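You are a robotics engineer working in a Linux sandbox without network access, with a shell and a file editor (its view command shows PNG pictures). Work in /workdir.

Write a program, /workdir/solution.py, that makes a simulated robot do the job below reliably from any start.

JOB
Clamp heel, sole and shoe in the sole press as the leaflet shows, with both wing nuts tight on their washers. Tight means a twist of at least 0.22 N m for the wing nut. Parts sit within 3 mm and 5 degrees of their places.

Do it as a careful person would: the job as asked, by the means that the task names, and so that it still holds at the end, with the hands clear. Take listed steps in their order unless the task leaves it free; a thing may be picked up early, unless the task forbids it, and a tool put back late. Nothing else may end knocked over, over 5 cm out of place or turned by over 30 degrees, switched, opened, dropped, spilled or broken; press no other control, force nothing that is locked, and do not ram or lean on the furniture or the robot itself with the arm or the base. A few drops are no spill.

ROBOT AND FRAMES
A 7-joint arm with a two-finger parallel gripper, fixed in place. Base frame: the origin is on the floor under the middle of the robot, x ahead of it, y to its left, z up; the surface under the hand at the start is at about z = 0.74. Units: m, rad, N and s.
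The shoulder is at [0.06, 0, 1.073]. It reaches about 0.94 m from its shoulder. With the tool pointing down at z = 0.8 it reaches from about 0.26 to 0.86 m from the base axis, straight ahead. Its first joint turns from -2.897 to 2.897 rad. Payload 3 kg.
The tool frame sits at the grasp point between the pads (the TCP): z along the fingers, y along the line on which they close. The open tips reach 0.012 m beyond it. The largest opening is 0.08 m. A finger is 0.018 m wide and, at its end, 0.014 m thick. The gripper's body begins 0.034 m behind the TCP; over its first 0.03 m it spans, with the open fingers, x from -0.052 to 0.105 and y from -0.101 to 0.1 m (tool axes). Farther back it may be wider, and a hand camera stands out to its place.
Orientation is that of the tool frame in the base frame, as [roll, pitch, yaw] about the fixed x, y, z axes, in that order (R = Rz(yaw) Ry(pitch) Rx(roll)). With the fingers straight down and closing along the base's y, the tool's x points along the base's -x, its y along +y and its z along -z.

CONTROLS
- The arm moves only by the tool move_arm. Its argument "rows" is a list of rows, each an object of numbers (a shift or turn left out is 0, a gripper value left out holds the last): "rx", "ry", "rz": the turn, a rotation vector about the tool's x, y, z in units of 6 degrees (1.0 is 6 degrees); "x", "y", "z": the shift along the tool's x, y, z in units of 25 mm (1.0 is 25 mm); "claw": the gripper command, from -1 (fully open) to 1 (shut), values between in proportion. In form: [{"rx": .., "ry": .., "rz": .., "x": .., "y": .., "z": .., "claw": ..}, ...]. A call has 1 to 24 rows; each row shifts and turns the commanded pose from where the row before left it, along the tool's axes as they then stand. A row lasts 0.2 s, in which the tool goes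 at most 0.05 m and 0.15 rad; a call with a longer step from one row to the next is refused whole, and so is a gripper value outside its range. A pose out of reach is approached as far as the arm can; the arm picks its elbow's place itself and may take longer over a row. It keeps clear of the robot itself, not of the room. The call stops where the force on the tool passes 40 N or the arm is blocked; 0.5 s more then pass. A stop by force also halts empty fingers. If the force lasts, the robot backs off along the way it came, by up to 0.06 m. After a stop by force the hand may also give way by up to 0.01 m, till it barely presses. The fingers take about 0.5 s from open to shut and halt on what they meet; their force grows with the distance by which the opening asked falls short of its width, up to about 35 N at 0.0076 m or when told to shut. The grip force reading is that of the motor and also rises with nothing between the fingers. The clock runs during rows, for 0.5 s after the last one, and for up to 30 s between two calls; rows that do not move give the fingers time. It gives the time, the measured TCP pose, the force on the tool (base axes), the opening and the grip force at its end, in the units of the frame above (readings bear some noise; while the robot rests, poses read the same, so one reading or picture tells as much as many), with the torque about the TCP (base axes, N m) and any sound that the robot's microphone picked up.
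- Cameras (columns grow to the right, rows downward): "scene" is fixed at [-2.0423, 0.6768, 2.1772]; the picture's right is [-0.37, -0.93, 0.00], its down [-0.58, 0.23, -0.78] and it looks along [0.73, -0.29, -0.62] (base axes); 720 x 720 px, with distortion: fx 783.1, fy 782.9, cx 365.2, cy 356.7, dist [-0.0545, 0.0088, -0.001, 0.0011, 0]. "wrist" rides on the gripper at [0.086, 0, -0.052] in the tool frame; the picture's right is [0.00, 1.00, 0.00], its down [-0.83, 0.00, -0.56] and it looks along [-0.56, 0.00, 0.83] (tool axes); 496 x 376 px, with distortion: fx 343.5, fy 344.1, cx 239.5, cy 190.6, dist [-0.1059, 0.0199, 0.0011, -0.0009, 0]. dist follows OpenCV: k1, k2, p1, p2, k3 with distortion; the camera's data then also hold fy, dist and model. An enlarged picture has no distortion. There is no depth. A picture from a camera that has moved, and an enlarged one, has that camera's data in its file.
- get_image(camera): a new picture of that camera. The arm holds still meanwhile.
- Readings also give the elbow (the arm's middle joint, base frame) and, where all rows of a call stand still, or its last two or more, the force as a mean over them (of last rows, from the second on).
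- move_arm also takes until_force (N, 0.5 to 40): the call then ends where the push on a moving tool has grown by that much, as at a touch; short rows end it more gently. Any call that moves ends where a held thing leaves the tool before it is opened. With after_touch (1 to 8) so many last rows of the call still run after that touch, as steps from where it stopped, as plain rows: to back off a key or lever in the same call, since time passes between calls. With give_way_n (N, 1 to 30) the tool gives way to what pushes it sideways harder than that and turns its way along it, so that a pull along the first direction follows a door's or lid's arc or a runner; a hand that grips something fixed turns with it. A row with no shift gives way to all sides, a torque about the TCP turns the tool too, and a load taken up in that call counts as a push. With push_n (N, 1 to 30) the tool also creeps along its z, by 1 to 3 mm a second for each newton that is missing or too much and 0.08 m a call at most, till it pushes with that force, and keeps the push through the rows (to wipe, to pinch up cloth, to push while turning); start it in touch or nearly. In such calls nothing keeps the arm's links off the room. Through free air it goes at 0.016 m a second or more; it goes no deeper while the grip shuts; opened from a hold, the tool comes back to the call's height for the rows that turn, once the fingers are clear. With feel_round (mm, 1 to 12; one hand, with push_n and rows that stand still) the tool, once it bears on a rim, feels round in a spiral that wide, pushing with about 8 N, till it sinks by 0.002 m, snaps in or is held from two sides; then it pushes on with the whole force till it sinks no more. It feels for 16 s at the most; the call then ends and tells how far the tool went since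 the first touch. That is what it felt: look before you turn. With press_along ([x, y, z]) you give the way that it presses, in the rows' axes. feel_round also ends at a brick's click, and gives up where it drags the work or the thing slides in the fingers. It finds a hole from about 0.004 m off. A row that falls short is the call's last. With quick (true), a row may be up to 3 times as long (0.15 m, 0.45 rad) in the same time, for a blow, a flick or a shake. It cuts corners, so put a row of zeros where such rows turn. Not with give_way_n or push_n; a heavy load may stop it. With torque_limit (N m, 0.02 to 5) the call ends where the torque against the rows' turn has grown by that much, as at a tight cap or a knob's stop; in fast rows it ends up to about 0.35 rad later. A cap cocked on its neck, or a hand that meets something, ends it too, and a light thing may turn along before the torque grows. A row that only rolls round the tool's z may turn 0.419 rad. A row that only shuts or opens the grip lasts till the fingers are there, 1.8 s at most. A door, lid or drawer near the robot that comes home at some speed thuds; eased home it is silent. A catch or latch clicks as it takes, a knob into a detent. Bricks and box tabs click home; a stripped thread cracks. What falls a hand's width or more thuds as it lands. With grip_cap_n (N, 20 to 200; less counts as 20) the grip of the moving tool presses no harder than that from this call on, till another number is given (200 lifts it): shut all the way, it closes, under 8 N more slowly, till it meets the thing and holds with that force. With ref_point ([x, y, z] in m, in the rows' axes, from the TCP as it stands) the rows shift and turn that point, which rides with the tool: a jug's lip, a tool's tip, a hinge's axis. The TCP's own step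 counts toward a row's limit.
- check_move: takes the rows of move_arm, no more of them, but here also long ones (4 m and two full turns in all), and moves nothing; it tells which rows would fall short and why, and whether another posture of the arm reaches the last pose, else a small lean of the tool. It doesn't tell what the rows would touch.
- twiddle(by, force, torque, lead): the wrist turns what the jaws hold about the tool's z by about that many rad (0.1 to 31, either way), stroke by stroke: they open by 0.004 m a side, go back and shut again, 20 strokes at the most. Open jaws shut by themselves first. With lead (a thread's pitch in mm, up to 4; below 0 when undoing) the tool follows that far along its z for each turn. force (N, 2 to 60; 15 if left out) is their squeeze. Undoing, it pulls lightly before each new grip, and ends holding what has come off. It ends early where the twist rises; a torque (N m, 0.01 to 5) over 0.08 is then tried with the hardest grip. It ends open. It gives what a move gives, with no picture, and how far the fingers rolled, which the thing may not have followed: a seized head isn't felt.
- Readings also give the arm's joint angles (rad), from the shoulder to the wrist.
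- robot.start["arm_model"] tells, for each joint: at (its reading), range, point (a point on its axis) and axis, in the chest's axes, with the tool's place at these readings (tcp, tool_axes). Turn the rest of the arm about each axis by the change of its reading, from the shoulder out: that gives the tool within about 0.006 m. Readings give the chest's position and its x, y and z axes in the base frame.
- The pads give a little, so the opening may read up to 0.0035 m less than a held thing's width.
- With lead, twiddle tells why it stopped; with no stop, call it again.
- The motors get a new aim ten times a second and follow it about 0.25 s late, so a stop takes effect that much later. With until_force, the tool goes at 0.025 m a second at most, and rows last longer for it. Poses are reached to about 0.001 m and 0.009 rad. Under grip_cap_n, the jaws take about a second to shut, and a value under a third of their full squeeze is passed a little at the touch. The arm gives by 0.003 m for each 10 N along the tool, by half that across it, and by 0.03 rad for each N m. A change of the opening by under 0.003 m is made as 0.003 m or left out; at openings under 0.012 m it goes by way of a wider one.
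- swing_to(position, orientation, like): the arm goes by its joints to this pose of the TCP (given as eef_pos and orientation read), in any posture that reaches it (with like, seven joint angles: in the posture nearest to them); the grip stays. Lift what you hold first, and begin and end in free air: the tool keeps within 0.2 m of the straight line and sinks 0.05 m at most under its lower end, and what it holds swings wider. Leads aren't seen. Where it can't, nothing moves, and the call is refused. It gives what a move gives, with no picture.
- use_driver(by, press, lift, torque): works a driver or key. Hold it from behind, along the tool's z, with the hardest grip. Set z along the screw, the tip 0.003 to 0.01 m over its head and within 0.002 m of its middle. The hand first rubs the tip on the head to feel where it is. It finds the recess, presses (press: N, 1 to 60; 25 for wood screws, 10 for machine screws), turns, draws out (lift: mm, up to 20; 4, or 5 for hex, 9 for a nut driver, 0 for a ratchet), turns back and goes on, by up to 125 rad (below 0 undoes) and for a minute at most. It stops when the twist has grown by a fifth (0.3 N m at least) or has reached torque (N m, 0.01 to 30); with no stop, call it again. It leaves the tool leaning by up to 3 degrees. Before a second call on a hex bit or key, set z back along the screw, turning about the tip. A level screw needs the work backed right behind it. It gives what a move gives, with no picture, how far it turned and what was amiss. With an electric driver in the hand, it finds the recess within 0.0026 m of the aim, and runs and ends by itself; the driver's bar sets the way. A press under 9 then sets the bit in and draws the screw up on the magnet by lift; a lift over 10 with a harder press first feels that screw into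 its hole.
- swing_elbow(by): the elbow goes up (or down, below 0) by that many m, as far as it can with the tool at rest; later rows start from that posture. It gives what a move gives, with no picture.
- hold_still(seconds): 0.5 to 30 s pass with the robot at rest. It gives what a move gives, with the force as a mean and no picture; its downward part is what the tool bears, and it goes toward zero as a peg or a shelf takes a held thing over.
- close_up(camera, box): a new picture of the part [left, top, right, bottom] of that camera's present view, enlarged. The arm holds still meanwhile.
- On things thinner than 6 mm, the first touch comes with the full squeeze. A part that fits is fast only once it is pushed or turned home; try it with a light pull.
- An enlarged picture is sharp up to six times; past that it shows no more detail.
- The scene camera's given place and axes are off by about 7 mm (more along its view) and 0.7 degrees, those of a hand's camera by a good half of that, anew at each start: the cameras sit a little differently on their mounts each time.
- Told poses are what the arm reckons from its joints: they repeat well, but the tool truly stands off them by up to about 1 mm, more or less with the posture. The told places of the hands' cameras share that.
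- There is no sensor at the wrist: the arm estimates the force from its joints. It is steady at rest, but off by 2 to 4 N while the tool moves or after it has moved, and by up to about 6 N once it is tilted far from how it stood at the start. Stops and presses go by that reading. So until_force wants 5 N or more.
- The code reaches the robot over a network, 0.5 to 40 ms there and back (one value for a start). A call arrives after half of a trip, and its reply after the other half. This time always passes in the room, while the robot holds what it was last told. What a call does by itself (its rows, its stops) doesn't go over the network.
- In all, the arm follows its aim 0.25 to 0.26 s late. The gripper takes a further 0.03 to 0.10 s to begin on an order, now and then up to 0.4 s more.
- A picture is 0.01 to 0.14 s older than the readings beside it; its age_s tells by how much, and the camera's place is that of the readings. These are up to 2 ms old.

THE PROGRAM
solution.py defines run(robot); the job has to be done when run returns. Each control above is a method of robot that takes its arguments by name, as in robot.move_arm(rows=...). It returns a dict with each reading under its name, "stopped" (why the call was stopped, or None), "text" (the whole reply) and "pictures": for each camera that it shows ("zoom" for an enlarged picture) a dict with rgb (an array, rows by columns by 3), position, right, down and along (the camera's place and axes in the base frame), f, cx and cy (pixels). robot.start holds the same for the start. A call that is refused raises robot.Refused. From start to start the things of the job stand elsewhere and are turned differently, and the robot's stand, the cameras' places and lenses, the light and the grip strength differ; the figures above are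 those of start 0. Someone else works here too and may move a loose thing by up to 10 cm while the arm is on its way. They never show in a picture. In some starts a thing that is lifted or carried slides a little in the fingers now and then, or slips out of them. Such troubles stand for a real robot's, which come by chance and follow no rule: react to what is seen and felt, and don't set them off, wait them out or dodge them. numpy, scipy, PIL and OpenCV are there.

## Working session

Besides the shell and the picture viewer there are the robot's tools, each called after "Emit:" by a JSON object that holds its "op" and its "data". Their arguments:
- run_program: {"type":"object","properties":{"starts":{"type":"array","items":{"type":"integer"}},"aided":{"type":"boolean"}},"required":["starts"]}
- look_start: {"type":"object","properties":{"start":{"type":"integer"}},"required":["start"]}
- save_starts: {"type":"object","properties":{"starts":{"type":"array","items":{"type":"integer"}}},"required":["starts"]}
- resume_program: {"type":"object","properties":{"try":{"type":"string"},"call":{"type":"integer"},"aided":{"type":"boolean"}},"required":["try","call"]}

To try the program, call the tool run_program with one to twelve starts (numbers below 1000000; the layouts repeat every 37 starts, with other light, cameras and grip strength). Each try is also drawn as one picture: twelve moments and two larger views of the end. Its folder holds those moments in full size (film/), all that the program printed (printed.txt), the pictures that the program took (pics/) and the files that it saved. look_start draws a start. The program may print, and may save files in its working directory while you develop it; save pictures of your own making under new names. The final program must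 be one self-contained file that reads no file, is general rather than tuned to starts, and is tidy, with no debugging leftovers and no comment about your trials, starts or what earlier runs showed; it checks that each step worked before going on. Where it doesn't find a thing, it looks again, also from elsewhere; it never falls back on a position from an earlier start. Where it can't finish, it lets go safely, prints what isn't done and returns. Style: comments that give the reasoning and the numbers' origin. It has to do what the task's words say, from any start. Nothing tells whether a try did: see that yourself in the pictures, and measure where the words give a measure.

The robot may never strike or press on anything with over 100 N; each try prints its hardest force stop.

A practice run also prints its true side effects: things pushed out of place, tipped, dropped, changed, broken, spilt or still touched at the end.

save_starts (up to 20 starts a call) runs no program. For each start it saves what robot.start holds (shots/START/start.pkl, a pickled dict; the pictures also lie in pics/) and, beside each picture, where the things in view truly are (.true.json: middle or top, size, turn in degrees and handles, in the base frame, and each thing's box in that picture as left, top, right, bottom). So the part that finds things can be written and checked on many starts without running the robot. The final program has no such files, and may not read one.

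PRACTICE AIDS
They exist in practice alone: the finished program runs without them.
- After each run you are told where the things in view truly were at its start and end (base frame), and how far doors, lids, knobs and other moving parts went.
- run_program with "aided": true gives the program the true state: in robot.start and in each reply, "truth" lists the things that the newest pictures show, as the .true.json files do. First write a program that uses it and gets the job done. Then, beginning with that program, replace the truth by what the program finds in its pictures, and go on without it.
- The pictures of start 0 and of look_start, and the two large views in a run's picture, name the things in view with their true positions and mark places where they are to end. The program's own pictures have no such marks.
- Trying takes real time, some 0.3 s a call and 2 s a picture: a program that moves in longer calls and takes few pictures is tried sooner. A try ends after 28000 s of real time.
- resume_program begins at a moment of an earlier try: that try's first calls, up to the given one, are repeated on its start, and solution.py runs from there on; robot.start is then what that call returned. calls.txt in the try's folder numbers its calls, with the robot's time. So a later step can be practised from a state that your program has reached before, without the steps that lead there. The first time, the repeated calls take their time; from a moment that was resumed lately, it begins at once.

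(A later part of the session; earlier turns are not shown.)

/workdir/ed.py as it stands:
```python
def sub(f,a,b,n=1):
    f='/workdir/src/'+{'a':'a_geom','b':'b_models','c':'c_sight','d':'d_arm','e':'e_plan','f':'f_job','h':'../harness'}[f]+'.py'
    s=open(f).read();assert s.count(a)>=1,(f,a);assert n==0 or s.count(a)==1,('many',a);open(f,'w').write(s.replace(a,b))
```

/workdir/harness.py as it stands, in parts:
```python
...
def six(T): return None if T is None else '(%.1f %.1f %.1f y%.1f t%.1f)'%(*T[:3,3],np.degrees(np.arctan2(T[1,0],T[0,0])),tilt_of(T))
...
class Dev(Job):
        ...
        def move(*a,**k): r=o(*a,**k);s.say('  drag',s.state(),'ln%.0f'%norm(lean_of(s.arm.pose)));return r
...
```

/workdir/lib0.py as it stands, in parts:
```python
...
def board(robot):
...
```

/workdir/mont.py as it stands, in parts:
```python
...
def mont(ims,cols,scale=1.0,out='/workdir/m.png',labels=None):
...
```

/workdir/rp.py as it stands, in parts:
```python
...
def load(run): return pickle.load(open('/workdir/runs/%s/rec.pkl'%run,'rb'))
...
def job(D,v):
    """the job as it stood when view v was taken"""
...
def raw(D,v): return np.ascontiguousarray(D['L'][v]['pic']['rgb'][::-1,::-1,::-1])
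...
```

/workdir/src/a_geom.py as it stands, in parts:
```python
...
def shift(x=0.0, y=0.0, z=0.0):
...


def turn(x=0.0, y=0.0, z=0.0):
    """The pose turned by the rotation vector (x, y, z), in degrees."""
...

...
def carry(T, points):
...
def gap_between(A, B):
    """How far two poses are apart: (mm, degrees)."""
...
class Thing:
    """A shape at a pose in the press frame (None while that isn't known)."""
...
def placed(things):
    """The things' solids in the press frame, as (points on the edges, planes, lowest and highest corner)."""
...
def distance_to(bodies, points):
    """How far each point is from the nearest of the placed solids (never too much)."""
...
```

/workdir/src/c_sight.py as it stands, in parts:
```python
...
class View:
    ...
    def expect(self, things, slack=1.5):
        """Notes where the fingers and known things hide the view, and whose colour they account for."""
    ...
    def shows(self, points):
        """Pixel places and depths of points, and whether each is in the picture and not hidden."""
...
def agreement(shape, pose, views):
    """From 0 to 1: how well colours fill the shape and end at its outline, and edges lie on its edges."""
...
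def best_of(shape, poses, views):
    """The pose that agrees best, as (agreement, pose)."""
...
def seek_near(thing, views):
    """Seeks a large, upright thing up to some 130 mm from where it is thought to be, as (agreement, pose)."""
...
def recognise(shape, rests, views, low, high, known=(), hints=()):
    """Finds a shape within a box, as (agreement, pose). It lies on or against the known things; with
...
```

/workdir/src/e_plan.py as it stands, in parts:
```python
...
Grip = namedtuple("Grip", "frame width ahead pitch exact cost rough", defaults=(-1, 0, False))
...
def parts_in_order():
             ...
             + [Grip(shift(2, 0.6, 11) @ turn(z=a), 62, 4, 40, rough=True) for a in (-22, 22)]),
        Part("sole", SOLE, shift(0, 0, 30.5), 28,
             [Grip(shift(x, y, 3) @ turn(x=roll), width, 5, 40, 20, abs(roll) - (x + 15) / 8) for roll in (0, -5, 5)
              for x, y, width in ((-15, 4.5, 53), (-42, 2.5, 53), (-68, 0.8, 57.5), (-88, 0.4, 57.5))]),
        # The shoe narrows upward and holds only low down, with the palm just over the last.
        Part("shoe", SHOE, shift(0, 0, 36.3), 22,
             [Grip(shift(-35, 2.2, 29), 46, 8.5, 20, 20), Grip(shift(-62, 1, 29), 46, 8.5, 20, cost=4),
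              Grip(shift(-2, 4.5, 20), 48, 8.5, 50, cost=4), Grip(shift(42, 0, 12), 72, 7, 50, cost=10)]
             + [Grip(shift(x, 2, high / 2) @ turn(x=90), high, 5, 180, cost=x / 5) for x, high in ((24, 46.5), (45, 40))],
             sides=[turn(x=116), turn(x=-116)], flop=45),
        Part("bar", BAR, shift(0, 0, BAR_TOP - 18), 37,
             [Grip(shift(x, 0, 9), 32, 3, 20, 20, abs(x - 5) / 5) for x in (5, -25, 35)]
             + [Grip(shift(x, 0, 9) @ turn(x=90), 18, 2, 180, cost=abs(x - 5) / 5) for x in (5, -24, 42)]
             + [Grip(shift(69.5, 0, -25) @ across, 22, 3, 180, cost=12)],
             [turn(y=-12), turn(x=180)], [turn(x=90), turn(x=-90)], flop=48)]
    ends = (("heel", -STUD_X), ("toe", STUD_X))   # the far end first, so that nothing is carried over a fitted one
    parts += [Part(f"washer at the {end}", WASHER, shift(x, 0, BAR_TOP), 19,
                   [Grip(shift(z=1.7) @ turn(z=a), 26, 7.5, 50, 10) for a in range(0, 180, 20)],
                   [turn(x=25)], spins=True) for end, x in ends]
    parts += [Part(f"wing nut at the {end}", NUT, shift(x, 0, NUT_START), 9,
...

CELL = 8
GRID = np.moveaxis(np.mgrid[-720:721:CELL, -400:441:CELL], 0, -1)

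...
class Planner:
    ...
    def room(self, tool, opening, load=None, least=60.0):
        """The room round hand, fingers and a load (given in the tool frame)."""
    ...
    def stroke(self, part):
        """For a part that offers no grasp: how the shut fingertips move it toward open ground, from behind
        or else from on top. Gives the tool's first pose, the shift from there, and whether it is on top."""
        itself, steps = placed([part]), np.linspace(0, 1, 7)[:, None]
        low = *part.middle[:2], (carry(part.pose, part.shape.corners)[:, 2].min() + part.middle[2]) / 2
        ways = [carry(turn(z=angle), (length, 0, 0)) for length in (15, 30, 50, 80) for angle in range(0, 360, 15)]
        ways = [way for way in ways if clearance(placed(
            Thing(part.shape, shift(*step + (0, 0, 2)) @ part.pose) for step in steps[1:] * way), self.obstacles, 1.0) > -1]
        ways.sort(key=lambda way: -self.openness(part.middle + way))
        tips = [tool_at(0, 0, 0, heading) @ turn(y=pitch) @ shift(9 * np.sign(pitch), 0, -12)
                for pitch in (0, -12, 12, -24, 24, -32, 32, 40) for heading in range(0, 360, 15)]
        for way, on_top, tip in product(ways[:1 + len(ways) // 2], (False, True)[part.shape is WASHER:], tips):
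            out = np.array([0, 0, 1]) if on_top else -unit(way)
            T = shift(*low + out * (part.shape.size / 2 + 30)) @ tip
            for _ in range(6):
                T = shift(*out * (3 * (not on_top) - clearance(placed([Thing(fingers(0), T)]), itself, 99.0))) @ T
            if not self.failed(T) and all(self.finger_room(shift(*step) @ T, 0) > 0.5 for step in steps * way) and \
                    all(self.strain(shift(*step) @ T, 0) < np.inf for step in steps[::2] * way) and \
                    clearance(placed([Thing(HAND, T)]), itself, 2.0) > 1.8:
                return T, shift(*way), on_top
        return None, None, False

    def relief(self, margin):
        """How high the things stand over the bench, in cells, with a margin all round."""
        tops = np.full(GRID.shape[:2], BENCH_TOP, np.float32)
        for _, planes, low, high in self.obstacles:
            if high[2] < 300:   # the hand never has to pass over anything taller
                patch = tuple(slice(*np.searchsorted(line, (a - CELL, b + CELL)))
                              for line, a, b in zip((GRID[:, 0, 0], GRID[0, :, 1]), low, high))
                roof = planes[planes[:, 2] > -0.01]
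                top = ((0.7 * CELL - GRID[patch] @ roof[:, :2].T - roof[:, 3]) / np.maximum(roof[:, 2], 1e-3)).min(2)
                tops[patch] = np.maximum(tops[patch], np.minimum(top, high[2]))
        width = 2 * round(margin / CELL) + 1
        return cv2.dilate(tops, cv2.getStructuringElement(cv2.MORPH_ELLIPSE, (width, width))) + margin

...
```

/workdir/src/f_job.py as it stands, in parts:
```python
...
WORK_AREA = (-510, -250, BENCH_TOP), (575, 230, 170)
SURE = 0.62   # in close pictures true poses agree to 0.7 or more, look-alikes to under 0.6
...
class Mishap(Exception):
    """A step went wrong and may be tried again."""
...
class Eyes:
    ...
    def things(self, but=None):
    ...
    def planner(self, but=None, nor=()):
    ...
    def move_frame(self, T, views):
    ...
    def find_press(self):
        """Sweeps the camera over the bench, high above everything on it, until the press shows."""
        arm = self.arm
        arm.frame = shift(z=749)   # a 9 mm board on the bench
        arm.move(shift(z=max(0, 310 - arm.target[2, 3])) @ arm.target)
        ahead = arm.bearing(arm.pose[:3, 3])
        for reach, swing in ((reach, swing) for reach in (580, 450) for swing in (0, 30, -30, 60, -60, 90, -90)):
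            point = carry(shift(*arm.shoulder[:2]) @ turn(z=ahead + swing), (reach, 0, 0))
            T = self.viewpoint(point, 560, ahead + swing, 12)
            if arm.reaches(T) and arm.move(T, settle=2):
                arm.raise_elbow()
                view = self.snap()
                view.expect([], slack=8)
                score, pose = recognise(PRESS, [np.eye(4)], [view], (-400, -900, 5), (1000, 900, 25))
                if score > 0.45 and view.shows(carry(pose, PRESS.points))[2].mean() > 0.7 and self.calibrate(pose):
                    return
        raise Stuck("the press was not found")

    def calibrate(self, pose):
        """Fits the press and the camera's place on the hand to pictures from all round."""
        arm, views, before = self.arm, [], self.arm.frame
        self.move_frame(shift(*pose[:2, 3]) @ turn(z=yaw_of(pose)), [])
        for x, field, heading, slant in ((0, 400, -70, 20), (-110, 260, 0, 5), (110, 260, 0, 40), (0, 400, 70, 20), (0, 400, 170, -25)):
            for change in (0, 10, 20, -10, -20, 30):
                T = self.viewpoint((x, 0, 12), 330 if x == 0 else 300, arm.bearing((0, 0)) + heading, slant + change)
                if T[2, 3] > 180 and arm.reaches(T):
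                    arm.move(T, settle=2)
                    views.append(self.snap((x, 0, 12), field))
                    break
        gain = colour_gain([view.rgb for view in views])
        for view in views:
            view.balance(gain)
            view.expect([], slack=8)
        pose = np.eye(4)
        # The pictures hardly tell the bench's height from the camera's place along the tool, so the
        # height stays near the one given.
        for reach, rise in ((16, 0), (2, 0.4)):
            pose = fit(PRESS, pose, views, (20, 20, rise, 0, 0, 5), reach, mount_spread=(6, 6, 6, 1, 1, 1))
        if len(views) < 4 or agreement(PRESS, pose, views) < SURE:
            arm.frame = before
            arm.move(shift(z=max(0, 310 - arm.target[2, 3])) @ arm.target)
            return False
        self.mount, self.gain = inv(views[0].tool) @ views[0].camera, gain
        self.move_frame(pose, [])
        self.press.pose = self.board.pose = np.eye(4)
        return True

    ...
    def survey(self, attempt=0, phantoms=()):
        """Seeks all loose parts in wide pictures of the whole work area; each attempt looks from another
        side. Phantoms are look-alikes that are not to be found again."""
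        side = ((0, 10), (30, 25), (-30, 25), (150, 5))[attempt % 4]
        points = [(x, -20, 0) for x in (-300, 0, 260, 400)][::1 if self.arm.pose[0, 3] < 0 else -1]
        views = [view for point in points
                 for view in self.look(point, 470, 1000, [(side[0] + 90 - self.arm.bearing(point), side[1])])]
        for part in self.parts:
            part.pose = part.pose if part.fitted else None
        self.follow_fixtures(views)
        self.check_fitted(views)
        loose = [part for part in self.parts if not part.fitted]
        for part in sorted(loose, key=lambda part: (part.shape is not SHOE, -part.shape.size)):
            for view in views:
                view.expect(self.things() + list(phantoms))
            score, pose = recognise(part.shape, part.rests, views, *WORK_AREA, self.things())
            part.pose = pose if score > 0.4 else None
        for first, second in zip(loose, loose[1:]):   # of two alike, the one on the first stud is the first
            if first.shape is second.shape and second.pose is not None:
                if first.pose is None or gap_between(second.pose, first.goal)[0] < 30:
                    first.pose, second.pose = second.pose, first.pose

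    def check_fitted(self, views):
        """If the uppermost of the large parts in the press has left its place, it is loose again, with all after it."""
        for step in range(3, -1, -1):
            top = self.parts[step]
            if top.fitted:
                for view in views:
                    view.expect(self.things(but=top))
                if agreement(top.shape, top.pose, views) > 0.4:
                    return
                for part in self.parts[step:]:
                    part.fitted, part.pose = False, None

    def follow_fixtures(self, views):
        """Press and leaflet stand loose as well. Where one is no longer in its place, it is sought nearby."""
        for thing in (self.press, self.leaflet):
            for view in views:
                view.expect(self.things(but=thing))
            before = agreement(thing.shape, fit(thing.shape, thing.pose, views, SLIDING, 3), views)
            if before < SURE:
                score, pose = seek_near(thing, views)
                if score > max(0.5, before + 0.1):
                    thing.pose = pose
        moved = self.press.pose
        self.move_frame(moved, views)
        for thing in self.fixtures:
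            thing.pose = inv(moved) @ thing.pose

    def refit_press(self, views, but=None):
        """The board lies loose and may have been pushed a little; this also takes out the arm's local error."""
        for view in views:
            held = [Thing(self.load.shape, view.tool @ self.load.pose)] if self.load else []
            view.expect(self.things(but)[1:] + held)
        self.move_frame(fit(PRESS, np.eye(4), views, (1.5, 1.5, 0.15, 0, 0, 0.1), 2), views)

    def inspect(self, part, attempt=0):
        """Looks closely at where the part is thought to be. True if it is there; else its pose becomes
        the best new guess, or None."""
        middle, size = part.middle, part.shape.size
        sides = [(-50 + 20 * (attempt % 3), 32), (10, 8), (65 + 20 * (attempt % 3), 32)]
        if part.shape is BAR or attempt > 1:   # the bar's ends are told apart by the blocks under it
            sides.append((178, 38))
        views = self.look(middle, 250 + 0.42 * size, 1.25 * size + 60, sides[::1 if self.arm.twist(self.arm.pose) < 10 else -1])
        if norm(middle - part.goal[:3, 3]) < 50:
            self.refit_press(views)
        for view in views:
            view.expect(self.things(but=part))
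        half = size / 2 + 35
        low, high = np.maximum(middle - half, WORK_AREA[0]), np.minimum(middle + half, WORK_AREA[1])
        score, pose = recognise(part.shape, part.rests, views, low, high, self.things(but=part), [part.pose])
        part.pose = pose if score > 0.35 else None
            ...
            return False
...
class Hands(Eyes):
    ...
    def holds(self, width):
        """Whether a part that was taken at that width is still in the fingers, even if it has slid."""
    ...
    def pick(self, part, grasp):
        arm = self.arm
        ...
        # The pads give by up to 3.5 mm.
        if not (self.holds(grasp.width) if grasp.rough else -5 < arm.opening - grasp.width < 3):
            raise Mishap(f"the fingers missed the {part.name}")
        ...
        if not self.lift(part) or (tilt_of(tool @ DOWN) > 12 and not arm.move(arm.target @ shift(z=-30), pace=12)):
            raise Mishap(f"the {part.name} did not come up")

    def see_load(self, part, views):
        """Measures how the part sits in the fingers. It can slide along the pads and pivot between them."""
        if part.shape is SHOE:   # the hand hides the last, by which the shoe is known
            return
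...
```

View /workdir/m.png

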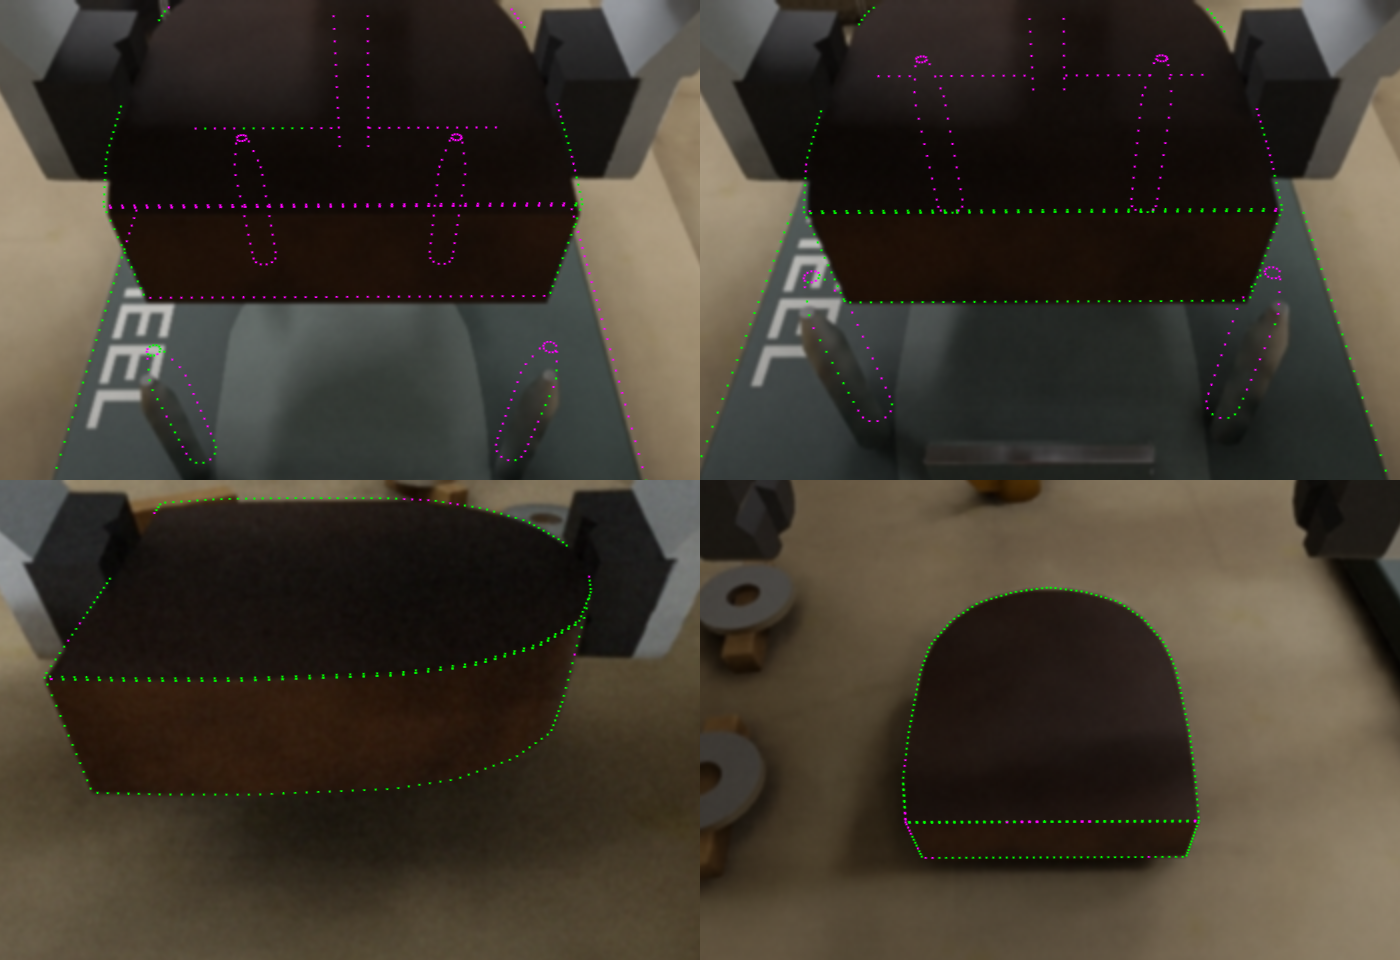

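```bash
cd /workdir && export OMP_NUM_THREADS=1 OPENBLAS_NUM_THREADS=1 && for s in 22 33; do echo == $s; grep -A60 "DROP put shoe" runs/029_start$s/log.txt | grep "pick\|put \|DROP\|STOP\|FORCE\|Trying\|NOT\|inspect\|short" | cut -c1-140 | head -14; done; for s in 20 25; do echo == $s; grep -A90 "DROP put sole" runs/029_start$s/log.txt | grep "pick \|put \|DROP\|STOP\|FORCE\|Trying\|NOT\|inspect\|short" | cut -c1-140 | head -$((s==20?16:3)); done;  cat > t1.py <<'E'
from rp import *
ims=[]
for s,t in ((22,'inspect shoe'),(33,'inspect shoe'),(20,'inspect sole')):
    D=load('029_start%d'%s);I=[k for k,l in enumerate(D['L']) if l['tag']==t];ims+=[raw(D,i) for i in I[-3:]]
mont(ims,3,0.8)
E
python t1.py
```

```text
== 22
#182 404s v48 DROP put shoe [-54.6 -20.9 107.7]
#199 428s v52 inspect shoe False 0.50 (-21.6 -98.9 14.3 y-0.6 t24.0) truth-[-0.5 15.2 -1. ] y1 t61
#205 440s v55 inspect shoe False 0.45 (-23.4 -85.8 38.0 y1.2 t40.4) truth-[ -0.5  11.2 -19.5] y1 t61
#219 487s v62 inspect shoe True 0.66 (-26.1 -74.1 21.0 y0.7 t50.5) truth-[-0.4  4.1  1.9] y1 t61
Trying again: the shoe can't be taken as it lies.
#233 558s v69 inspect shoe True 0.67 (-27.7 -66.2 27.5 y1.4 t61.1) truth-[ 0.2 -0.2  0.6] y1 t61
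#237 601s v69   short 10.0 [-27.4 -96.   80.1] h0.1 F[ 0.  -0.2  2.3] M-0.11 o0.0 q3 -0.4
#245 616s v72 inspect shoe False 0.61 (-24.5 -81.5 18.5 y-0.2 t42.3) truth-[-1.   8.   0.9] y1 t61
#251 628s v75 inspect shoe True 0.67 (-26.4 -74.0 21.1 y0.7 t50.5) truth-[-0.3  3.9  1.8] y1 t61
Trying again: the shoe can't be taken as it lies.
#265 699s v82 inspect shoe True 0.64 (-26.8 -66.7 28.4 y1.3 t60.5) truth-[-0.5  0.1 -0.5] y1 t61
#269 738s v82   short 8.7 [-26.6 -96.5  80. ] h30.2 F[-0.8 -1.4  4.2] M0.03 o0.0 q3 -0.3
#277 754s v85 inspect shoe False 0.65 (-25.6 -79.4 18.3 y0.3 t44.4) truth-[-0.5  6.8  2. ] y1 t61
#283 767s v88 inspect shoe True 0.69 (-26.1 -73.6 21.8 y0.8 t51.0) truth-[-0.4  3.7  1.4] y1 t61
== 33
#268 615s v70 DROP put shoe [-87.9 -87.4 127.8]
Trying again: a move was forced drop.
#289 672s v77 inspect shoe True 0.83 (-91.3 -96.0 7.3 y6.7 t13.6) truth-[-0.4 -0.9  0.2] y6 t12
#297 695s v81 inspect bar True 0.92 (1.6 -167.2 56.0 y-179.1 t0.0) truth-[-0.1  0.2 -0.5] y-179 t0
#297 695s v81 pick bar w32 c4 tw93 ln0 
#308 718s v82   picked [ 0. -0. -0.] [  -4.  -167.5   79.9] h-179.3 F[ 1.6  1.3 -2.2] M-0.08 o31.7 q3 -0.3
#308 718s v82 put (70.0 -130.0 35.8 y30.0 t12.0) ln12
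#324 747s v86 inspect shoe True 0.84 (-93.6 -96.5 4.8 y7.1 t13.2) truth-[ 0.7 -0.8  2.6] y6 t12
#324 747s v86 pick shoe w48 c11 tw89 ln17 
Trying again: the fingers missed the shoe.
#353 819s v94 inspect shoe True 0.85 (-91.8 -92.6 7.7 y6.3 t14.3) truth-[-0.6 -0.4 -0.1] y6 t12
#353 819s v94 pick shoe w48 c12 tw-91 ln17 
Trying again: the fingers missed the shoe.
#379 883s v102 inspect shoe True 0.84 (-92.1 -89.7 7.9 y6.6 t13.9) truth-[-0.6  0.1  0.6] y6 t12
== 20
#213 476s v56 DROP put sole [-267.1 -136.8   96.2]
Trying again: a move was forced drop.
#234 532s v63 inspect sole True 0.91 (-313.4 -106.4 4.8 y103.3 t2.3) truth-[ 0.5 -0.2 -0.5] y103 t2
#240 563s v66 inspect shoe True 0.79 (-249.9 -60.0 0.4 y90.0 t0.0) truth-[ 0.7 -0.8  0.3] y90 t0
#240 563s v66 pick shoe w46 c6 tw165 ln0 tips
#251 588s v67 put (-250.0 10.0 0.1 y-60.0 t0.0) ln0
#252 593s v67 DROP put shoe [-316.6  -37.7   65.9]
Trying again: a move was forced drop.
#274 653s v74 inspect sole True 0.91 (-311.3 -108.8 5.2 y104.0 t4.9) truth-[ 0.3 -0.   0.1] y104 t5
#274 653s v74 pick sole w58 c24 tw171 ln2 
#286 680s v75 put (0.0 0.0 30.5 y0.0 t0.0) ln5
   #287 STOP stopped in row 22: the held thing left the tool; the commanded pose is now the measured one
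Trying again: a move was stopped in row 22: the held thing left the tool.
#303 728s v82 inspect sole True 0.92 (-121.2 96.7 9.6 y3.9 t163.5) truth-[ 0.5 -0.4 -0.5] y4 t163
#307 744s v82   short 7.6 [-121.2   96.    26.3] h44.9 F[-1.  -0.4 -1.5] M0.16 o0.0 q3 -0.4
#315 756s v85 inspect sole True 0.91 (-107.6 96.6 9.0 y2.7 t163.2) truth-[ 1.1 -0.2  0.1] y3 t163
== 25
#109 242s v31 DROP put sole [-236.7 -129.7   98.2]
Trying again: a move was forced drop.
#131 300s v38 inspect sole False 0.47 (-635.2 -137.5 9.3 y90.5 t167.4) truth-[ 394.1 -509.9 -752.1] y-86 t180
```

View /workdir/m.png

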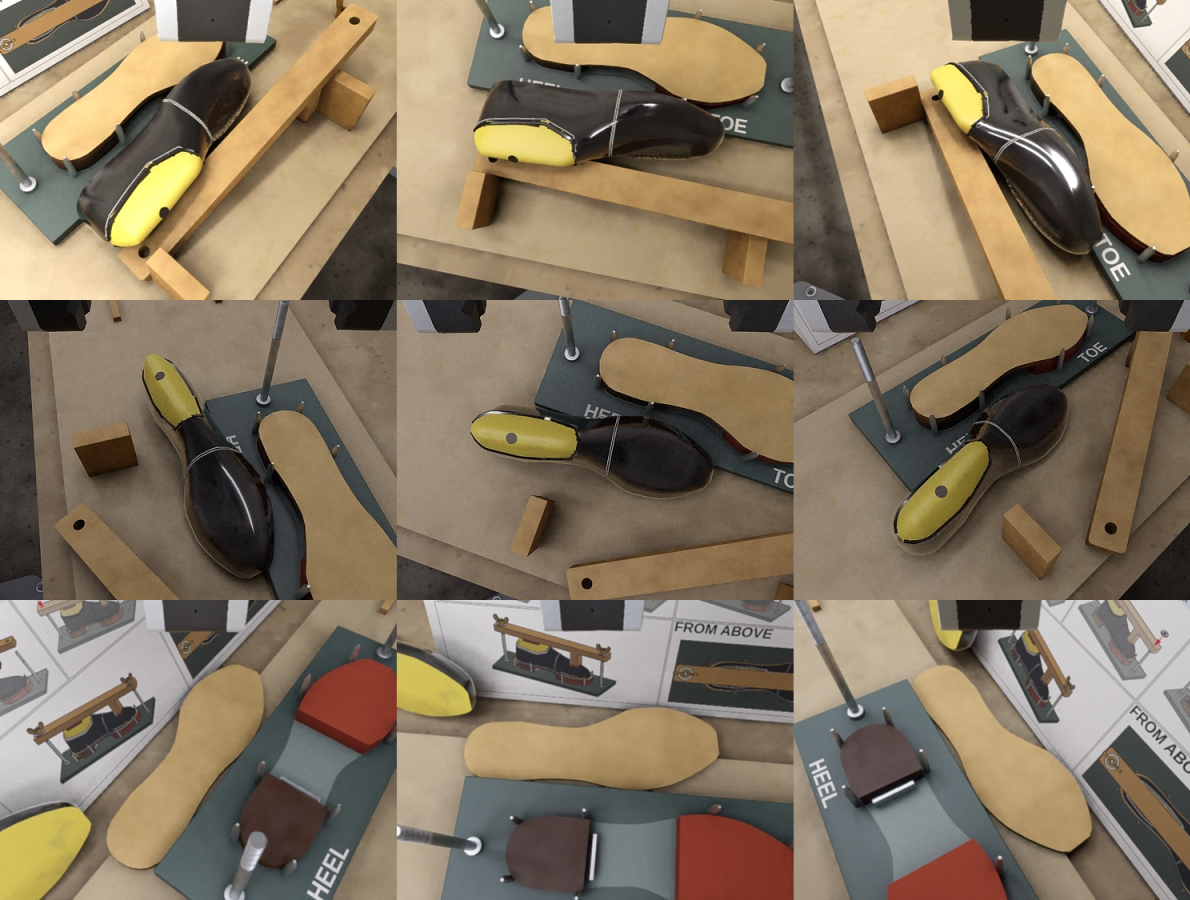

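```bash
cd /workdir && export OMP_NUM_THREADS=1 OPENBLAS_NUM_THREADS=1 && cp -r src old/src_v4 && cat > t1.py <<'E'
from rp import *
B=placed([Thing(SHOE,np.eye(4))])
for x in (-35,5,24,45):
  G=np.mgrid[x-8:x+8.1:4,-50:50:0.5,0:75:0.5].reshape(3,-1).T;P=G[distance_to(B,G)<0.01]
  for r in (0,30,-30,60,-60,90):
    Q=carry(inv(turn(x=r)),P);a,b=Q[Q[:,1]<Q[:,1].min()+1].mean(0),Q[Q[:,1]>Q[:,1].max()-1].mean(0)
    print(x,r,'w %.0f'%np.ptp(Q[:,1]),'dz %.0f'%(b-a)[2],carry(turn(x=r),(a+b)/2))
E
python t1.py
```

```text
-35 0 w 46 dz -1 [-37.69   2.74   5.19]
-35 30 w 58 dz 36 [-36.07  -3.77  30.3 ]
-35 -30 w 58 dz -31 [-37.34   8.21  28.36]
-35 60 w 73 dz 11 [-35.47  -6.01  34.12]
-35 -60 w 73 dz -12 [-35.67  11.99  34.19]
-35 90 w 68 dz -0 [-35.02   3.1   34.24]
5 0 w 58 dz 0 [13.    3.75  0.  ]
5 30 w 61 dz 16 [ 7.09 -2.57 21.73]
5 -30 w 60 dz -13 [ 8.43  9.5  20.36]
5 60 w 67 dz -3 [ 5.   -6.66 27.85]
5 -60 w 66 dz 2 [ 4.43 14.6  27.83]
5 90 w 56 dz -0 [ 1.17  4.13 28.24]
24 0 w 70 dz 0 [32.    1.25  0.  ]
24 30 w 67 dz -4 [27.71 -3.42 14.51]
24 -30 w 67 dz 9 [31.38  4.64 12.35]
24 60 w 63 dz -15 [ 24.18 -10.65  23.23]
24 -60 w 61 dz 11 [23.44 15.07 23.11]
24 90 w 48 dz -1 [20.16  2.81 23.74]
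45 0 w 73 dz 0 [45.97  0.01  0.  ]
45 30 w 69 dz -14 [44.22 -3.14 11.04]
45 -30 w 68 dz 15 [44.59  3.07 10.15]
45 60 w 59 dz -23 [ 42.71 -11.13  19.64]
45 -60 w 58 dz 21 [40.83 12.23 19.34]
45 90 w 42 dz -1 [41.02  0.77 20.99]
```

```bash
cd /workdir && export OMP_NUM_THREADS=1 OPENBLAS_NUM_THREADS=1 && python - <<'E'
from ed import sub
sub('e',"""for x, high in ((24, 46.5), (45, 40))],
             sides=[turn(x=116), turn(x=-116)], flop=45),""","""for x, high in ((24, 46.5), (45, 40))]
             + [Grip(shift(x, 3 - a / 6, z) @ turn(x=a), 64, 5, 60, rough=True)
                for x, z, a in ((18, 18, 30), (18, 18, -30), (5, 28, 60), (5, 28, -60))],
             [turn(x=55), turn(x=-55)], [turn(x=116), turn(x=-116)], flop=45),""")
sub('f',"""                if score > 0.45 and view.shows(carry(pose, PRESS.points))[2].mean() > 0.7 and self.calibrate(pose):""",
"""                plate = PRESS.points[PRESS.owner == 0]
                if score > 0.45 and view.shows(carry(pose, plate))[2].mean() > 0.7 and self.calibrate(pose):""")
sub('f',"""        if len(views) < 4 or agreement(PRESS, pose, views) < SURE:""","""        score, pose = best_of(PRESS, [pose, pose @ turn(z=180)], views)
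        if len(views) < 4 or score < SURE:""")
sub('f',"""        for part in sorted(loose, key=lambda part: (part.shape is not SHOE, -part.shape.size)):
            for view in views:
                view.expect(self.things() + list(phantoms))
            score, pose = recognise(part.shape, part.rests, views, *WORK_AREA, self.things())
            part.pose = pose if score > 0.4 else None
""","""        # A second round finds what lies partly hidden by the things found in the first.
        for part in 2 * sorted(loose, key=lambda part: (part.shape is not SHOE, -part.shape.size)):
            if part.pose is None:
                for view in views:
                    view.expect(self.things() + list(phantoms))
                score, pose = recognise(part.shape, part.rests, views, *WORK_AREA, self.things())
                part.pose = pose if score > 0.4 else None
""")
s=open('src/f_job.py').read();a=s.index('    def check_fitted');b=s.index('    def inspect')
s=s[:a]+'''    def check_fitted(self, views):
        """If the uppermost large part in the press shows somewhere else, it is loose again, with all after it."""
        for top in [part for part in self.parts[3::-1] if part.fitted]:
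            for view in views:
                view.expect(self.things(but=top))
            if agreement(top.shape, top.pose, views) > 0.4:
                return
            score, pose = recognise(top.shape, top.rests, views, *WORK_AREA, self.things(but=top))
            if score < SURE or gap_between(pose, top.pose)[0] < 5:
                return
            for part in self.parts[self.parts.index(top):]:
                part.fitted, part.pose = False, None

    def follow_fixtures(self, views):
        """Press, board and leaflet stand loose as well. What is no longer in its place is sought nearby."""
        for thing in (self.press, self.leaflet):
            for view in views:
                view.expect(self.things(but=thing))
            score, pose = best_of(thing.shape, [fit(thing.shape, thing.pose, views, SLIDING, reach) for reach in (4, 12)], views)
            if score < SURE:
                score, pose = seek_near(thing, views)
            if score > max(0.5, agreement(thing.shape, thing.pose, views) + 0.05):
                thing.pose = pose
        moved = self.press.pose
        for view in views:
            view.expect(self.things(but=self.board))
        self.board.pose = best_of(BOARD, [moved @ self.board.pose, self.board.pose], views)[1]
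        self.move_frame(moved, views)
        for thing in self.fixtures:
            thing.pose = inv(moved) @ thing.pose

    def refit_press(self, views, but=None):
        """Takes out the arm's local error, and follows the press if it has been pushed a little."""
        for view in views:
            held = [Thing(self.load.shape, view.tool @ self.load.pose)] if self.load else []
            view.expect(self.things(but)[1:] + held)
        steady = fit(PRESS, np.eye(4), views, (1.5, 1.5, 0.15, 0, 0, 0.1), 2)
        score, pushed = best_of(PRESS, [fit(PRESS, shift(x), views, (8, 8, 0.15, 0, 0, 1), 5) for x in (-6, 0, 6)], views)
        self.move_frame(pushed if score > max(0.5, agreement(PRESS, steady, views) + 0.07) else steady, views)

'''+s[b:]
open('src/f_job.py','w').write(s)
sub('f',"if not (self.holds(grasp.width) if grasp.rough else -5 < arm.opening - grasp.width < 3):","if not (-5 < arm.opening - grasp.width < 3 if grasp.exact else self.holds(grasp.width)):")
sub('f',"""            raise Mishap(f"the {part.name} did not come up")
""","""            raise Mishap(f"the {part.name} did not come up")
        way = self.planner(but=part).sidestep(arm.target, arm.opening, self.load)
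        if way.any() and not arm.move(shift(*way) @ arm.target, pace=5, until_force=10):
            raise Mishap(f"the {part.name} did not come out")
""")
sub('e',"""    def relief(self, margin):""","""    def sidestep(self, start, opening, load):
        \"\"\"The shift after which a load can rise freely: it may have slid under an end of the bar.\"\"\"
        for way in [np.zeros(3)] + WAYS:
            steps = [way * t for t in (0.3, 0.6, 1)] + [way + (0, 0, z) for z in range(10, 91, 10)]
            if all(self.room(shift(*step) @ start, opening, load, 4.0) > 3 * way.any() for step in steps):
                return way
        return np.zeros(3)

    def relief(self, margin):""")
sub('e',"""        ways = [carry(turn(z=angle), (length, 0, 0)) for length in (15, 30, 50, 80) for angle in range(0, 360, 15)]
        ways = [way for way in ways if clearance""","""        ways = [way for way in WAYS if clearance""")
sub('e',"CELL = 8\n","WAYS = [carry(turn(z=angle), (length, 0, 0)) for length in (15, 30, 50, 80) for angle in range(0, 360, 15)]\nCELL = 8\n")
E
cat > t2.py <<'E'
from rp import *
import glob
# refit_press: steady vs pushed over recorded views
for run in sys.argv[1:]:
  for f in sorted(glob.glob('runs/'+run)):
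    D=load(f[5:]);out=[]
    for i,l in enumerate(D['L']):
        if l['tag'].startswith('put') and (i+1==len(D['L']) or D['L'][i+1]['tag']!=l['tag']):
            J=job(D,i);p=[q for q in J.parts if q.name==l['tag'][4:]][0];J.load=Thing(p.shape,l['load'])
            V=[view(D,k,l['W']) for k in (i-1,i) if D['L'][k]['tag']==l['tag']]
            if norm(((V[-1].tool@l['load'])-p.goal)[:2,3])>10: continue
            for v in V: v.expect(J.things(p)[1:]+[Thing(p.shape,v.tool@l['load'])])
            st=fit(PRESS,np.eye(4),V,(1.5,1.5,.15,0,0,.1),2);sc,pu=best_of(PRESS,[fit(PRESS,shift(x),V,(8,8,.15,0,0,1),5) for x in (-6,0,6)],V)
            a=agreement(PRESS,st,V);out.append('%s %.2f%+.2f%s'%(p.name[:4],a,sc-a,'' if sc-a<0.03 else six(pu)))
    print(f[5:],' | '.join(out))
E
python t2.py 029_start29 029_start35 '019*'
```

```text
029_start29 heel 0.68+0.19(4.8 -0.4 -0.1 y0.1 t0.0) | heel 0.71+0.18(4.9 0.3 -0.1 y0.1 t0.0) | heel 0.69+0.18(5.0 0.4 -0.1 y0.2 t0.0) | heel 0.69+0.18(5.2 -0.1 -0.1 y0.1 t0.0)
029_start35 heel 0.90+0.00 | heel 0.91+0.00 | sole 0.32+0.00 | shoe 0.64-0.00 | bar 0.00+0.00 | wash 0.90-0.00 | wash 0.90+0.00 | wing 0.94-0.00 | wing 0.87+0.00
019_start0 heel 0.85+0.02 | sole 0.00+0.00 | shoe 0.66+0.00 | bar 0.00+0.00 | wash 0.85+0.00 | wash 0.81+0.00 | wing 0.90+0.01 | wing 0.80-0.00
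019_start10 heel 0.88+0.00 | sole 0.00+0.00 | shoe 0.76-0.00 | bar 0.00+0.00 | wash 0.88+0.00 | wash 0.85+0.01 | wing 0.91+0.00 | wing 0.84-0.00
019_start12 heel 0.85+0.02 | sole 0.00+0.00 | shoe 0.73+0.00 | bar 0.00+0.00 | bar 0.00+0.00 | bar 0.00+0.00 | shoe 0.71+0.00 | bar 0.00+0.00
019_start13 heel 0.87+0.00 | sole 0.00+0.00 | shoe 0.73+0.00 | bar 0.00+0.00 | bar 0.00+0.00 | shoe 0.73+0.00 | bar 0.00+0.00 | wash 0.86+0.00 | wash 0.84+0.01 | wing 0.90-0.00 | wing 0.80-0.00
019_start14 heel 0.86+0.00 | sole 0.03+0.00 | shoe 0.49+0.00 | bar 0.00+0.00 | wash 0.87+0.00 | wash 0.86+0.00 | wing 0.12-0.00 | wing 0.19+0.02
019_start26 heel 0.90-0.00 | sole 0.38+0.00 | shoe 0.68+0.00 | bar 0.00+0.00 | wash 0.83+0.01 | wash 0.84-0.00 | wing 0.90+0.00 | wing 0.79+0.00
019_start3 heel 0.89-0.00 | sole 0.85-0.00 | shoe 0.61+0.01 | bar 0.00+0.00 | wash 0.89+0.00 | wash 0.86+0.02 | wing 0.91-0.00 | wing 0.85+0.00
019_start4 heel 0.85-0.00 | sole 0.00+0.00 | shoe 0.43+0.01 | bar 0.00+0.00 | bar 0.00+0.00
019_start5 heel 0.90+0.00 | sole 0.00+0.00 | shoe 0.23+0.00 | bar 0.00+0.00 | bar 0.00+0.00 | bar 0.00+0.00 | bar 0.00+0.00 | shoe 0.06+0.00 | bar 0.00+0.00 | wash 0.87-0.00 | wash 0.80+0.02 | wing 0.91+0.00 | wing 0.84+0.00
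019_start7 heel 0.90-0.00 | sole 0.29-0.02 | shoe 0.53+0.01 | bar 0.00+0.00 | wash 0.89-0.00 | wash 0.88-0.00 | wing 0.93+0.00 | wing 0.83+0.01
```

```bash
cd /workdir && export OMP_NUM_THREADS=1 OPENBLAS_NUM_THREADS=1 && python - <<'E'
from ed import sub
sub('f','''    def refit_press(self, views, but=None):
        """Takes out the arm's local error, and follows the press if it has been pushed a little."""''','''    def refit_press(self, views, but=None, near=True):
        """Follows the press if it has been pushed a little. Near it, this also takes out the arm's local error."""''')
sub('f',"""        self.move_frame(pushed if score > max(0.5, agreement(PRESS, steady, views) + 0.07) else steady, views)
""","""        if score > max(SURE, agreement(PRESS, steady, views) + 0.07):
            self.move_frame(pushed, views)
        elif near:
            self.move_frame(steady, views)
""")
sub('f',"""        if norm(middle - part.goal[:3, 3]) < 50:
            self.refit_press(views)
""","""        near = norm(middle - part.goal[:3, 3]) < 50
        if near or part.shape is BAR:   # once held, the bar hides the press
            self.refit_press(views, near=near)
""")
E
cat d7.py; python d7.py 029_start35 021_start6 021_start8 019_start0
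```

```text
from rp import *
from t5 import desc
import os
def scene(r):
    D=load(r);I=[i for i,l in enumerate(D['L']) if l['tag']=='survey'][:4];J=job(D,I[-1]+1)
    for p in J.parts:
        if p.pose is not None and tilt_of(p.pose)<6:
            p.pose=upright(p.pose);p.pose[2,3]=min((-9,0,8,56),key=lambda z:abs(z-p.pose[2,3]))
    return J
if __name__=='__main__':
  ims=[]
  for r in sys.argv[1:]:
    J=scene(r);print(r)
    R=J.planner().relief(0.1);im=cv2.resize(cv2.cvtColor(np.clip(R.T*1.6+40,0,255).astype(np.uint8),cv2.COLOR_GRAY2BGR),None,fx=6,fy=6,interpolation=0)
    px=lambda T:tuple(((T[:2,3]-GRID[0,0])/CELL*6+3).astype(int).tolist())
    for p,up in [(J.parts[3],1)]+[(p,0) for p in J.parts]:
        for k in range(3):
            if p.pose is None or up and tilt_of(p.pose)<30: break
            pl=J.planner(p);plan=pl.plan(p);d=plan.rest is None
            if not plan.grasp: print('  NOPLAN',p.name,six(p.pose));break
            g,T=plan[1:3];a=shift(z=20)@p.pose@g.pose;b=shift(z=(p.drop_in if d else 12)+8)@T@g.pose
            t=time.time();ld=Thing(p.shape,inv(g.pose));path=pl.route(a,b,g.width,ld);t=time.time()-t
            fine=[a]
            for X in path: fine+=J.arm.between(fine[-1],X,31)
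            print('  ',p.name[:6],'direct' if d else 'detour t%.0f'%tilt_of(T),desc(J,a),desc(J,b),'%.2fs'%t,'rows',len(fine),'room %.0f'%min(pl.room(X,g.width,ld) for X in fine[2:-2]),'unreach',sum(not J.arm.reaches(X) for X in fine),[int(carry(X@ld.pose,p.shape.corners)[:,2].min()) for X in fine[::3]])
            for A,B in zip(fine,fine[1:]): z=carry(B@ld.pose,p.shape.corners)[:,2].min();cv2.line(im,px(A),px(B),(0,int(np.clip(400-3*z,0,255)),int(np.clip(3*z-60,0,255))),2)
            p.pose=T if d else plan.rest
            if d: break
        if not up: p.pose=p.goal
    ims.append(np.ascontiguousarray(im[::-1]))
  mont(ims,2,0.7)
029_start35
   heel direct (232,12,41 tw59 ln10) (-81,1,80 tw84 ln10) 0.14s rows 26 room 15 unreach 0 [19, 108, 96, 89, 89, 89, 91, 93, 93]
   sole direct (-370,-74,36 tw148 ln0) (-15,4,74 tw90 ln0) 0.17s rows 31 room 16 unreach 0 [28, 54, 85, 85, 94, 94, 94, 94, 72, 66, 66]
   shoe direct (-242,-90,58 tw-15 ln0) (-35,2,104 tw89 ln0) 0.16s rows 23 room 16 unreach 0 [19, 90, 90, 90, 89, 89, 66, 66]
   bar direct (5,-170,88 tw93 ln0) (5,0,172 tw92 ln0) 0.04s rows 15 room 16 unreach 0 [27, 31, 79, 112, 112]
   washer direct (346,-50,37 tw28 ln0) (-150,-0,169 tw-30 ln0) 0.07s rows 41 room 16 unreach 0 [28, 28, 28, 52, 74, 74, 74, 74, 74, 74, 107, 163, 163, 163]
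   washer direct (346,10,37 tw31 ln0) (150,0,169 tw-30 ln0) 0.04s rows 22 room 16 unreach 0 [28, 28, 28, 28, 106, 163, 163, 159]
   wing n detour t0 (229,-227,44 tw29 ln0) (211,-170,44 tw-64 ln0) 0.08s rows 18 room 20 unreach 0 [20, 20, 20, 20, 20, 20]
   wing n direct (230,-170,35 tw117 ln0) (-150,0,175 tw160 ln0) 0.07s rows 35 room 13 unreach 0 [20, 20, 20, 69, 87, 87, 87, 100, 100, 158, 158, 159]
   wing n direct (370,-127,35 tw49 ln0) (150,-0,175 tw160 ln0) 0.10s rows 26 room 13 unreach 0 [20, 20, 21, 21, 21, 89, 148, 158, 159]
021_start6
   heel direct (221,63,39 tw-4 ln7) (-82,1,80 tw79 ln0) 0.12s rows 39 room 16 unreach 0 [19, 94, 94, 94, 94, 94, 95, 95, 96, 97, 98, 98, 102]
   sole direct (-370,-76,37 tw142 ln5) (-15,5,75 tw85 ln5) 0.13s rows 30 room 16 unreach 0 [28, 57, 84, 85, 90, 90, 90, 89, 69, 65]
   shoe direct (-256,-96,58 tw150 ln0) (-35,2,104 tw84 ln0) 0.09s rows 26 room 16 unreach 0 [19, 19, 29, 34, 89, 89, 80, 66, 66]
   bar direct (5,-169,88 tw86 ln0) (5,-0,172 tw87 ln0) 0.03s rows 15 room 16 unreach 0 [27, 27, 79, 112, 112]
   washer direct (345,-49,37 tw37 ln0) (-150,0,169 tw-30 ln0) 0.07s rows 40 room 12 unreach 0 [28, 28, 29, 29, 29, 29, 29, 29, 29, 42, 106, 163, 163, 159]
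   washer direct (345,11,37 tw34 ln0) (150,-0,169 tw-30 ln0) 0.04s rows 21 room 16 unreach 0 [28, 28, 47, 59, 128, 163, 163]
   wing n detour t0 (360,76,35 tw23 ln5) (251,-150,35 tw116 ln10) 0.07s rows 28 room 16 unreach 0 [18, 18, 18, 18, 18, 18, 18, 18, 19, 20]
   wing n direct (250,-150,35 tw-64 ln0) (-150,0,175 tw160 ln0) 0.17s rows 69 room 13 unreach 0 [20, 20, 20, 30, 66, 66, 66, 66, 66, 66, 66, 66, 66, 66, 66, 66, 66, 66, 66, 100, 148, 158, 158]
   wing n detour t0 (97,-228,44 tw-50 ln0) (229,-150,44 tw114 ln0) 0.11s rows 30 room 16 unreach 0 [20, 72, 72, 59, 20, 20, 20, 20, 20, 20]
   wing n direct (210,-150,35 tw111 ln0) (150,0,175 tw160 ln0) 0.06s rows 22 room 13 unreach 0 [20, 20, 21, 66, 102, 148, 158, 159]
021_start8
   heel detour t0 (260,77,35 tw53 ln0) (275,-89,35 tw-65 ln0) 0.10s rows 25 room 16 unreach 0 [20, 26, 26, 26, 26, 26, 20, 20, 20]
   heel direct (275,-89,35 tw115 ln0) (-82,1,80 tw79 ln0) 0.10s rows 38 room 16 unreach 0 [20, 41, 61, 90, 112, 112, 112, 112, 112, 112, 161, 161, 88]
   sole direct (-370,-75,37 tw142 ln5) (-15,5,75 tw85 ln5) 0.12s rows 32 room 16 unreach 0 [28, 56, 84, 85, 89, 89, 104, 104, 71, 67, 66]
   shoe direct (-255,-96,58 tw150 ln0) (-35,2,104 tw84 ln0) 0.12s rows 27 room 16 unreach 0 [19, 19, 29, 29, 71, 80, 89, 66, 66]
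   bar direct (29,-152,68 tw-70 ln13) (5,0,172 tw87 ln0) 0.11s rows 29 room 16 unreach 0 [18, 61, 72, 73, 75, 72, 74, 105, 108, 112]
   washer direct (345,-49,37 tw34 ln0) (-150,0,169 tw-30 ln0) 0.11s rows 43 room 16 unreach 0 [28, 28, 29, 57, 74, 74, 74, 74, 74, 74, 95, 151, 163, 163, 159]
   washer direct (345,11,37 tw30 ln0) (150,0,169 tw-30 ln0) 0.04s rows 22 room 16 unreach 0 [28, 28, 28, 43, 105, 151, 163, 159]
   wing n direct (251,-215,35 tw-6 ln0) (-150,-0,175 tw160 ln0) 0.26s rows 60 room 13 unreach 0 [20, 20, 41, 58, 58, 58, 58, 66, 66, 66, 66, 66, 66, 66, 66, 66, 89, 145, 158, 158]
  NOPLAN wing nut at the toe (417.3 -160.5 7.2 y-19.1 t173.4)
019_start0
   bar detour t32 (16,-136,36 tw-93 ln3) (-5,-171,93 tw83 ln58) 0.19s rows 39 room 16 unreach 0 [15, 70, 61, 70, 65, 53, 41, 65, 66, 35, 47, 56, 45]
   heel direct (249,59,37 tw18 ln7) (-82,1,80 tw77 ln0) 0.15s rows 35 room 16 unreach 0 [17, 46, 46, 55, 82, 82, 83, 85, 87, 88, 88, 83]
   sole direct (-371,-75,37 tw137 ln5) (-15,5,75 tw84 ln5) 0.13s rows 31 room 16 unreach 0 [28, 35, 79, 85, 85, 90, 90, 90, 90, 66, 66]
   shoe direct (-257,-95,58 tw144 ln0) (-35,2,104 tw82 ln0) 0.11s rows 27 room 16 unreach 0 [19, 19, 29, 47, 81, 89, 89, 66, 66]
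   bar direct (-5,-170,88 tw83 ln0) (5,0,172 tw-93 ln0) 0.09s rows 32 room 16 unreach 0 [27, 27, 72, 72, 72, 73, 89, 112, 112, 112, 112]
   washer direct (344,-49,36 tw42 ln8) (-150,-0,169 tw-30 ln0) 0.09s rows 42 room 16 unreach 0 [25, 26, 31, 31, 31, 31, 32, 32, 32, 53, 85, 123, 163, 163]
   washer direct (346,11,41 tw151 ln8) (150,0,170 tw-30 ln0) 0.09s rows 37 room 16 unreach 0 [28, 29, 29, 29, 30, 30, 30, 30, 30, 104, 150, 162, 159]
   wing n direct (389,0,35 tw64 ln0) (-150,0,175 tw160 ln0) 0.14s rows 53 room 13 unreach 0 [20, 21, 21, 21, 21, 21, 41, 41, 69, 84, 87, 87, 87, 100, 119, 148, 158, 159]
```

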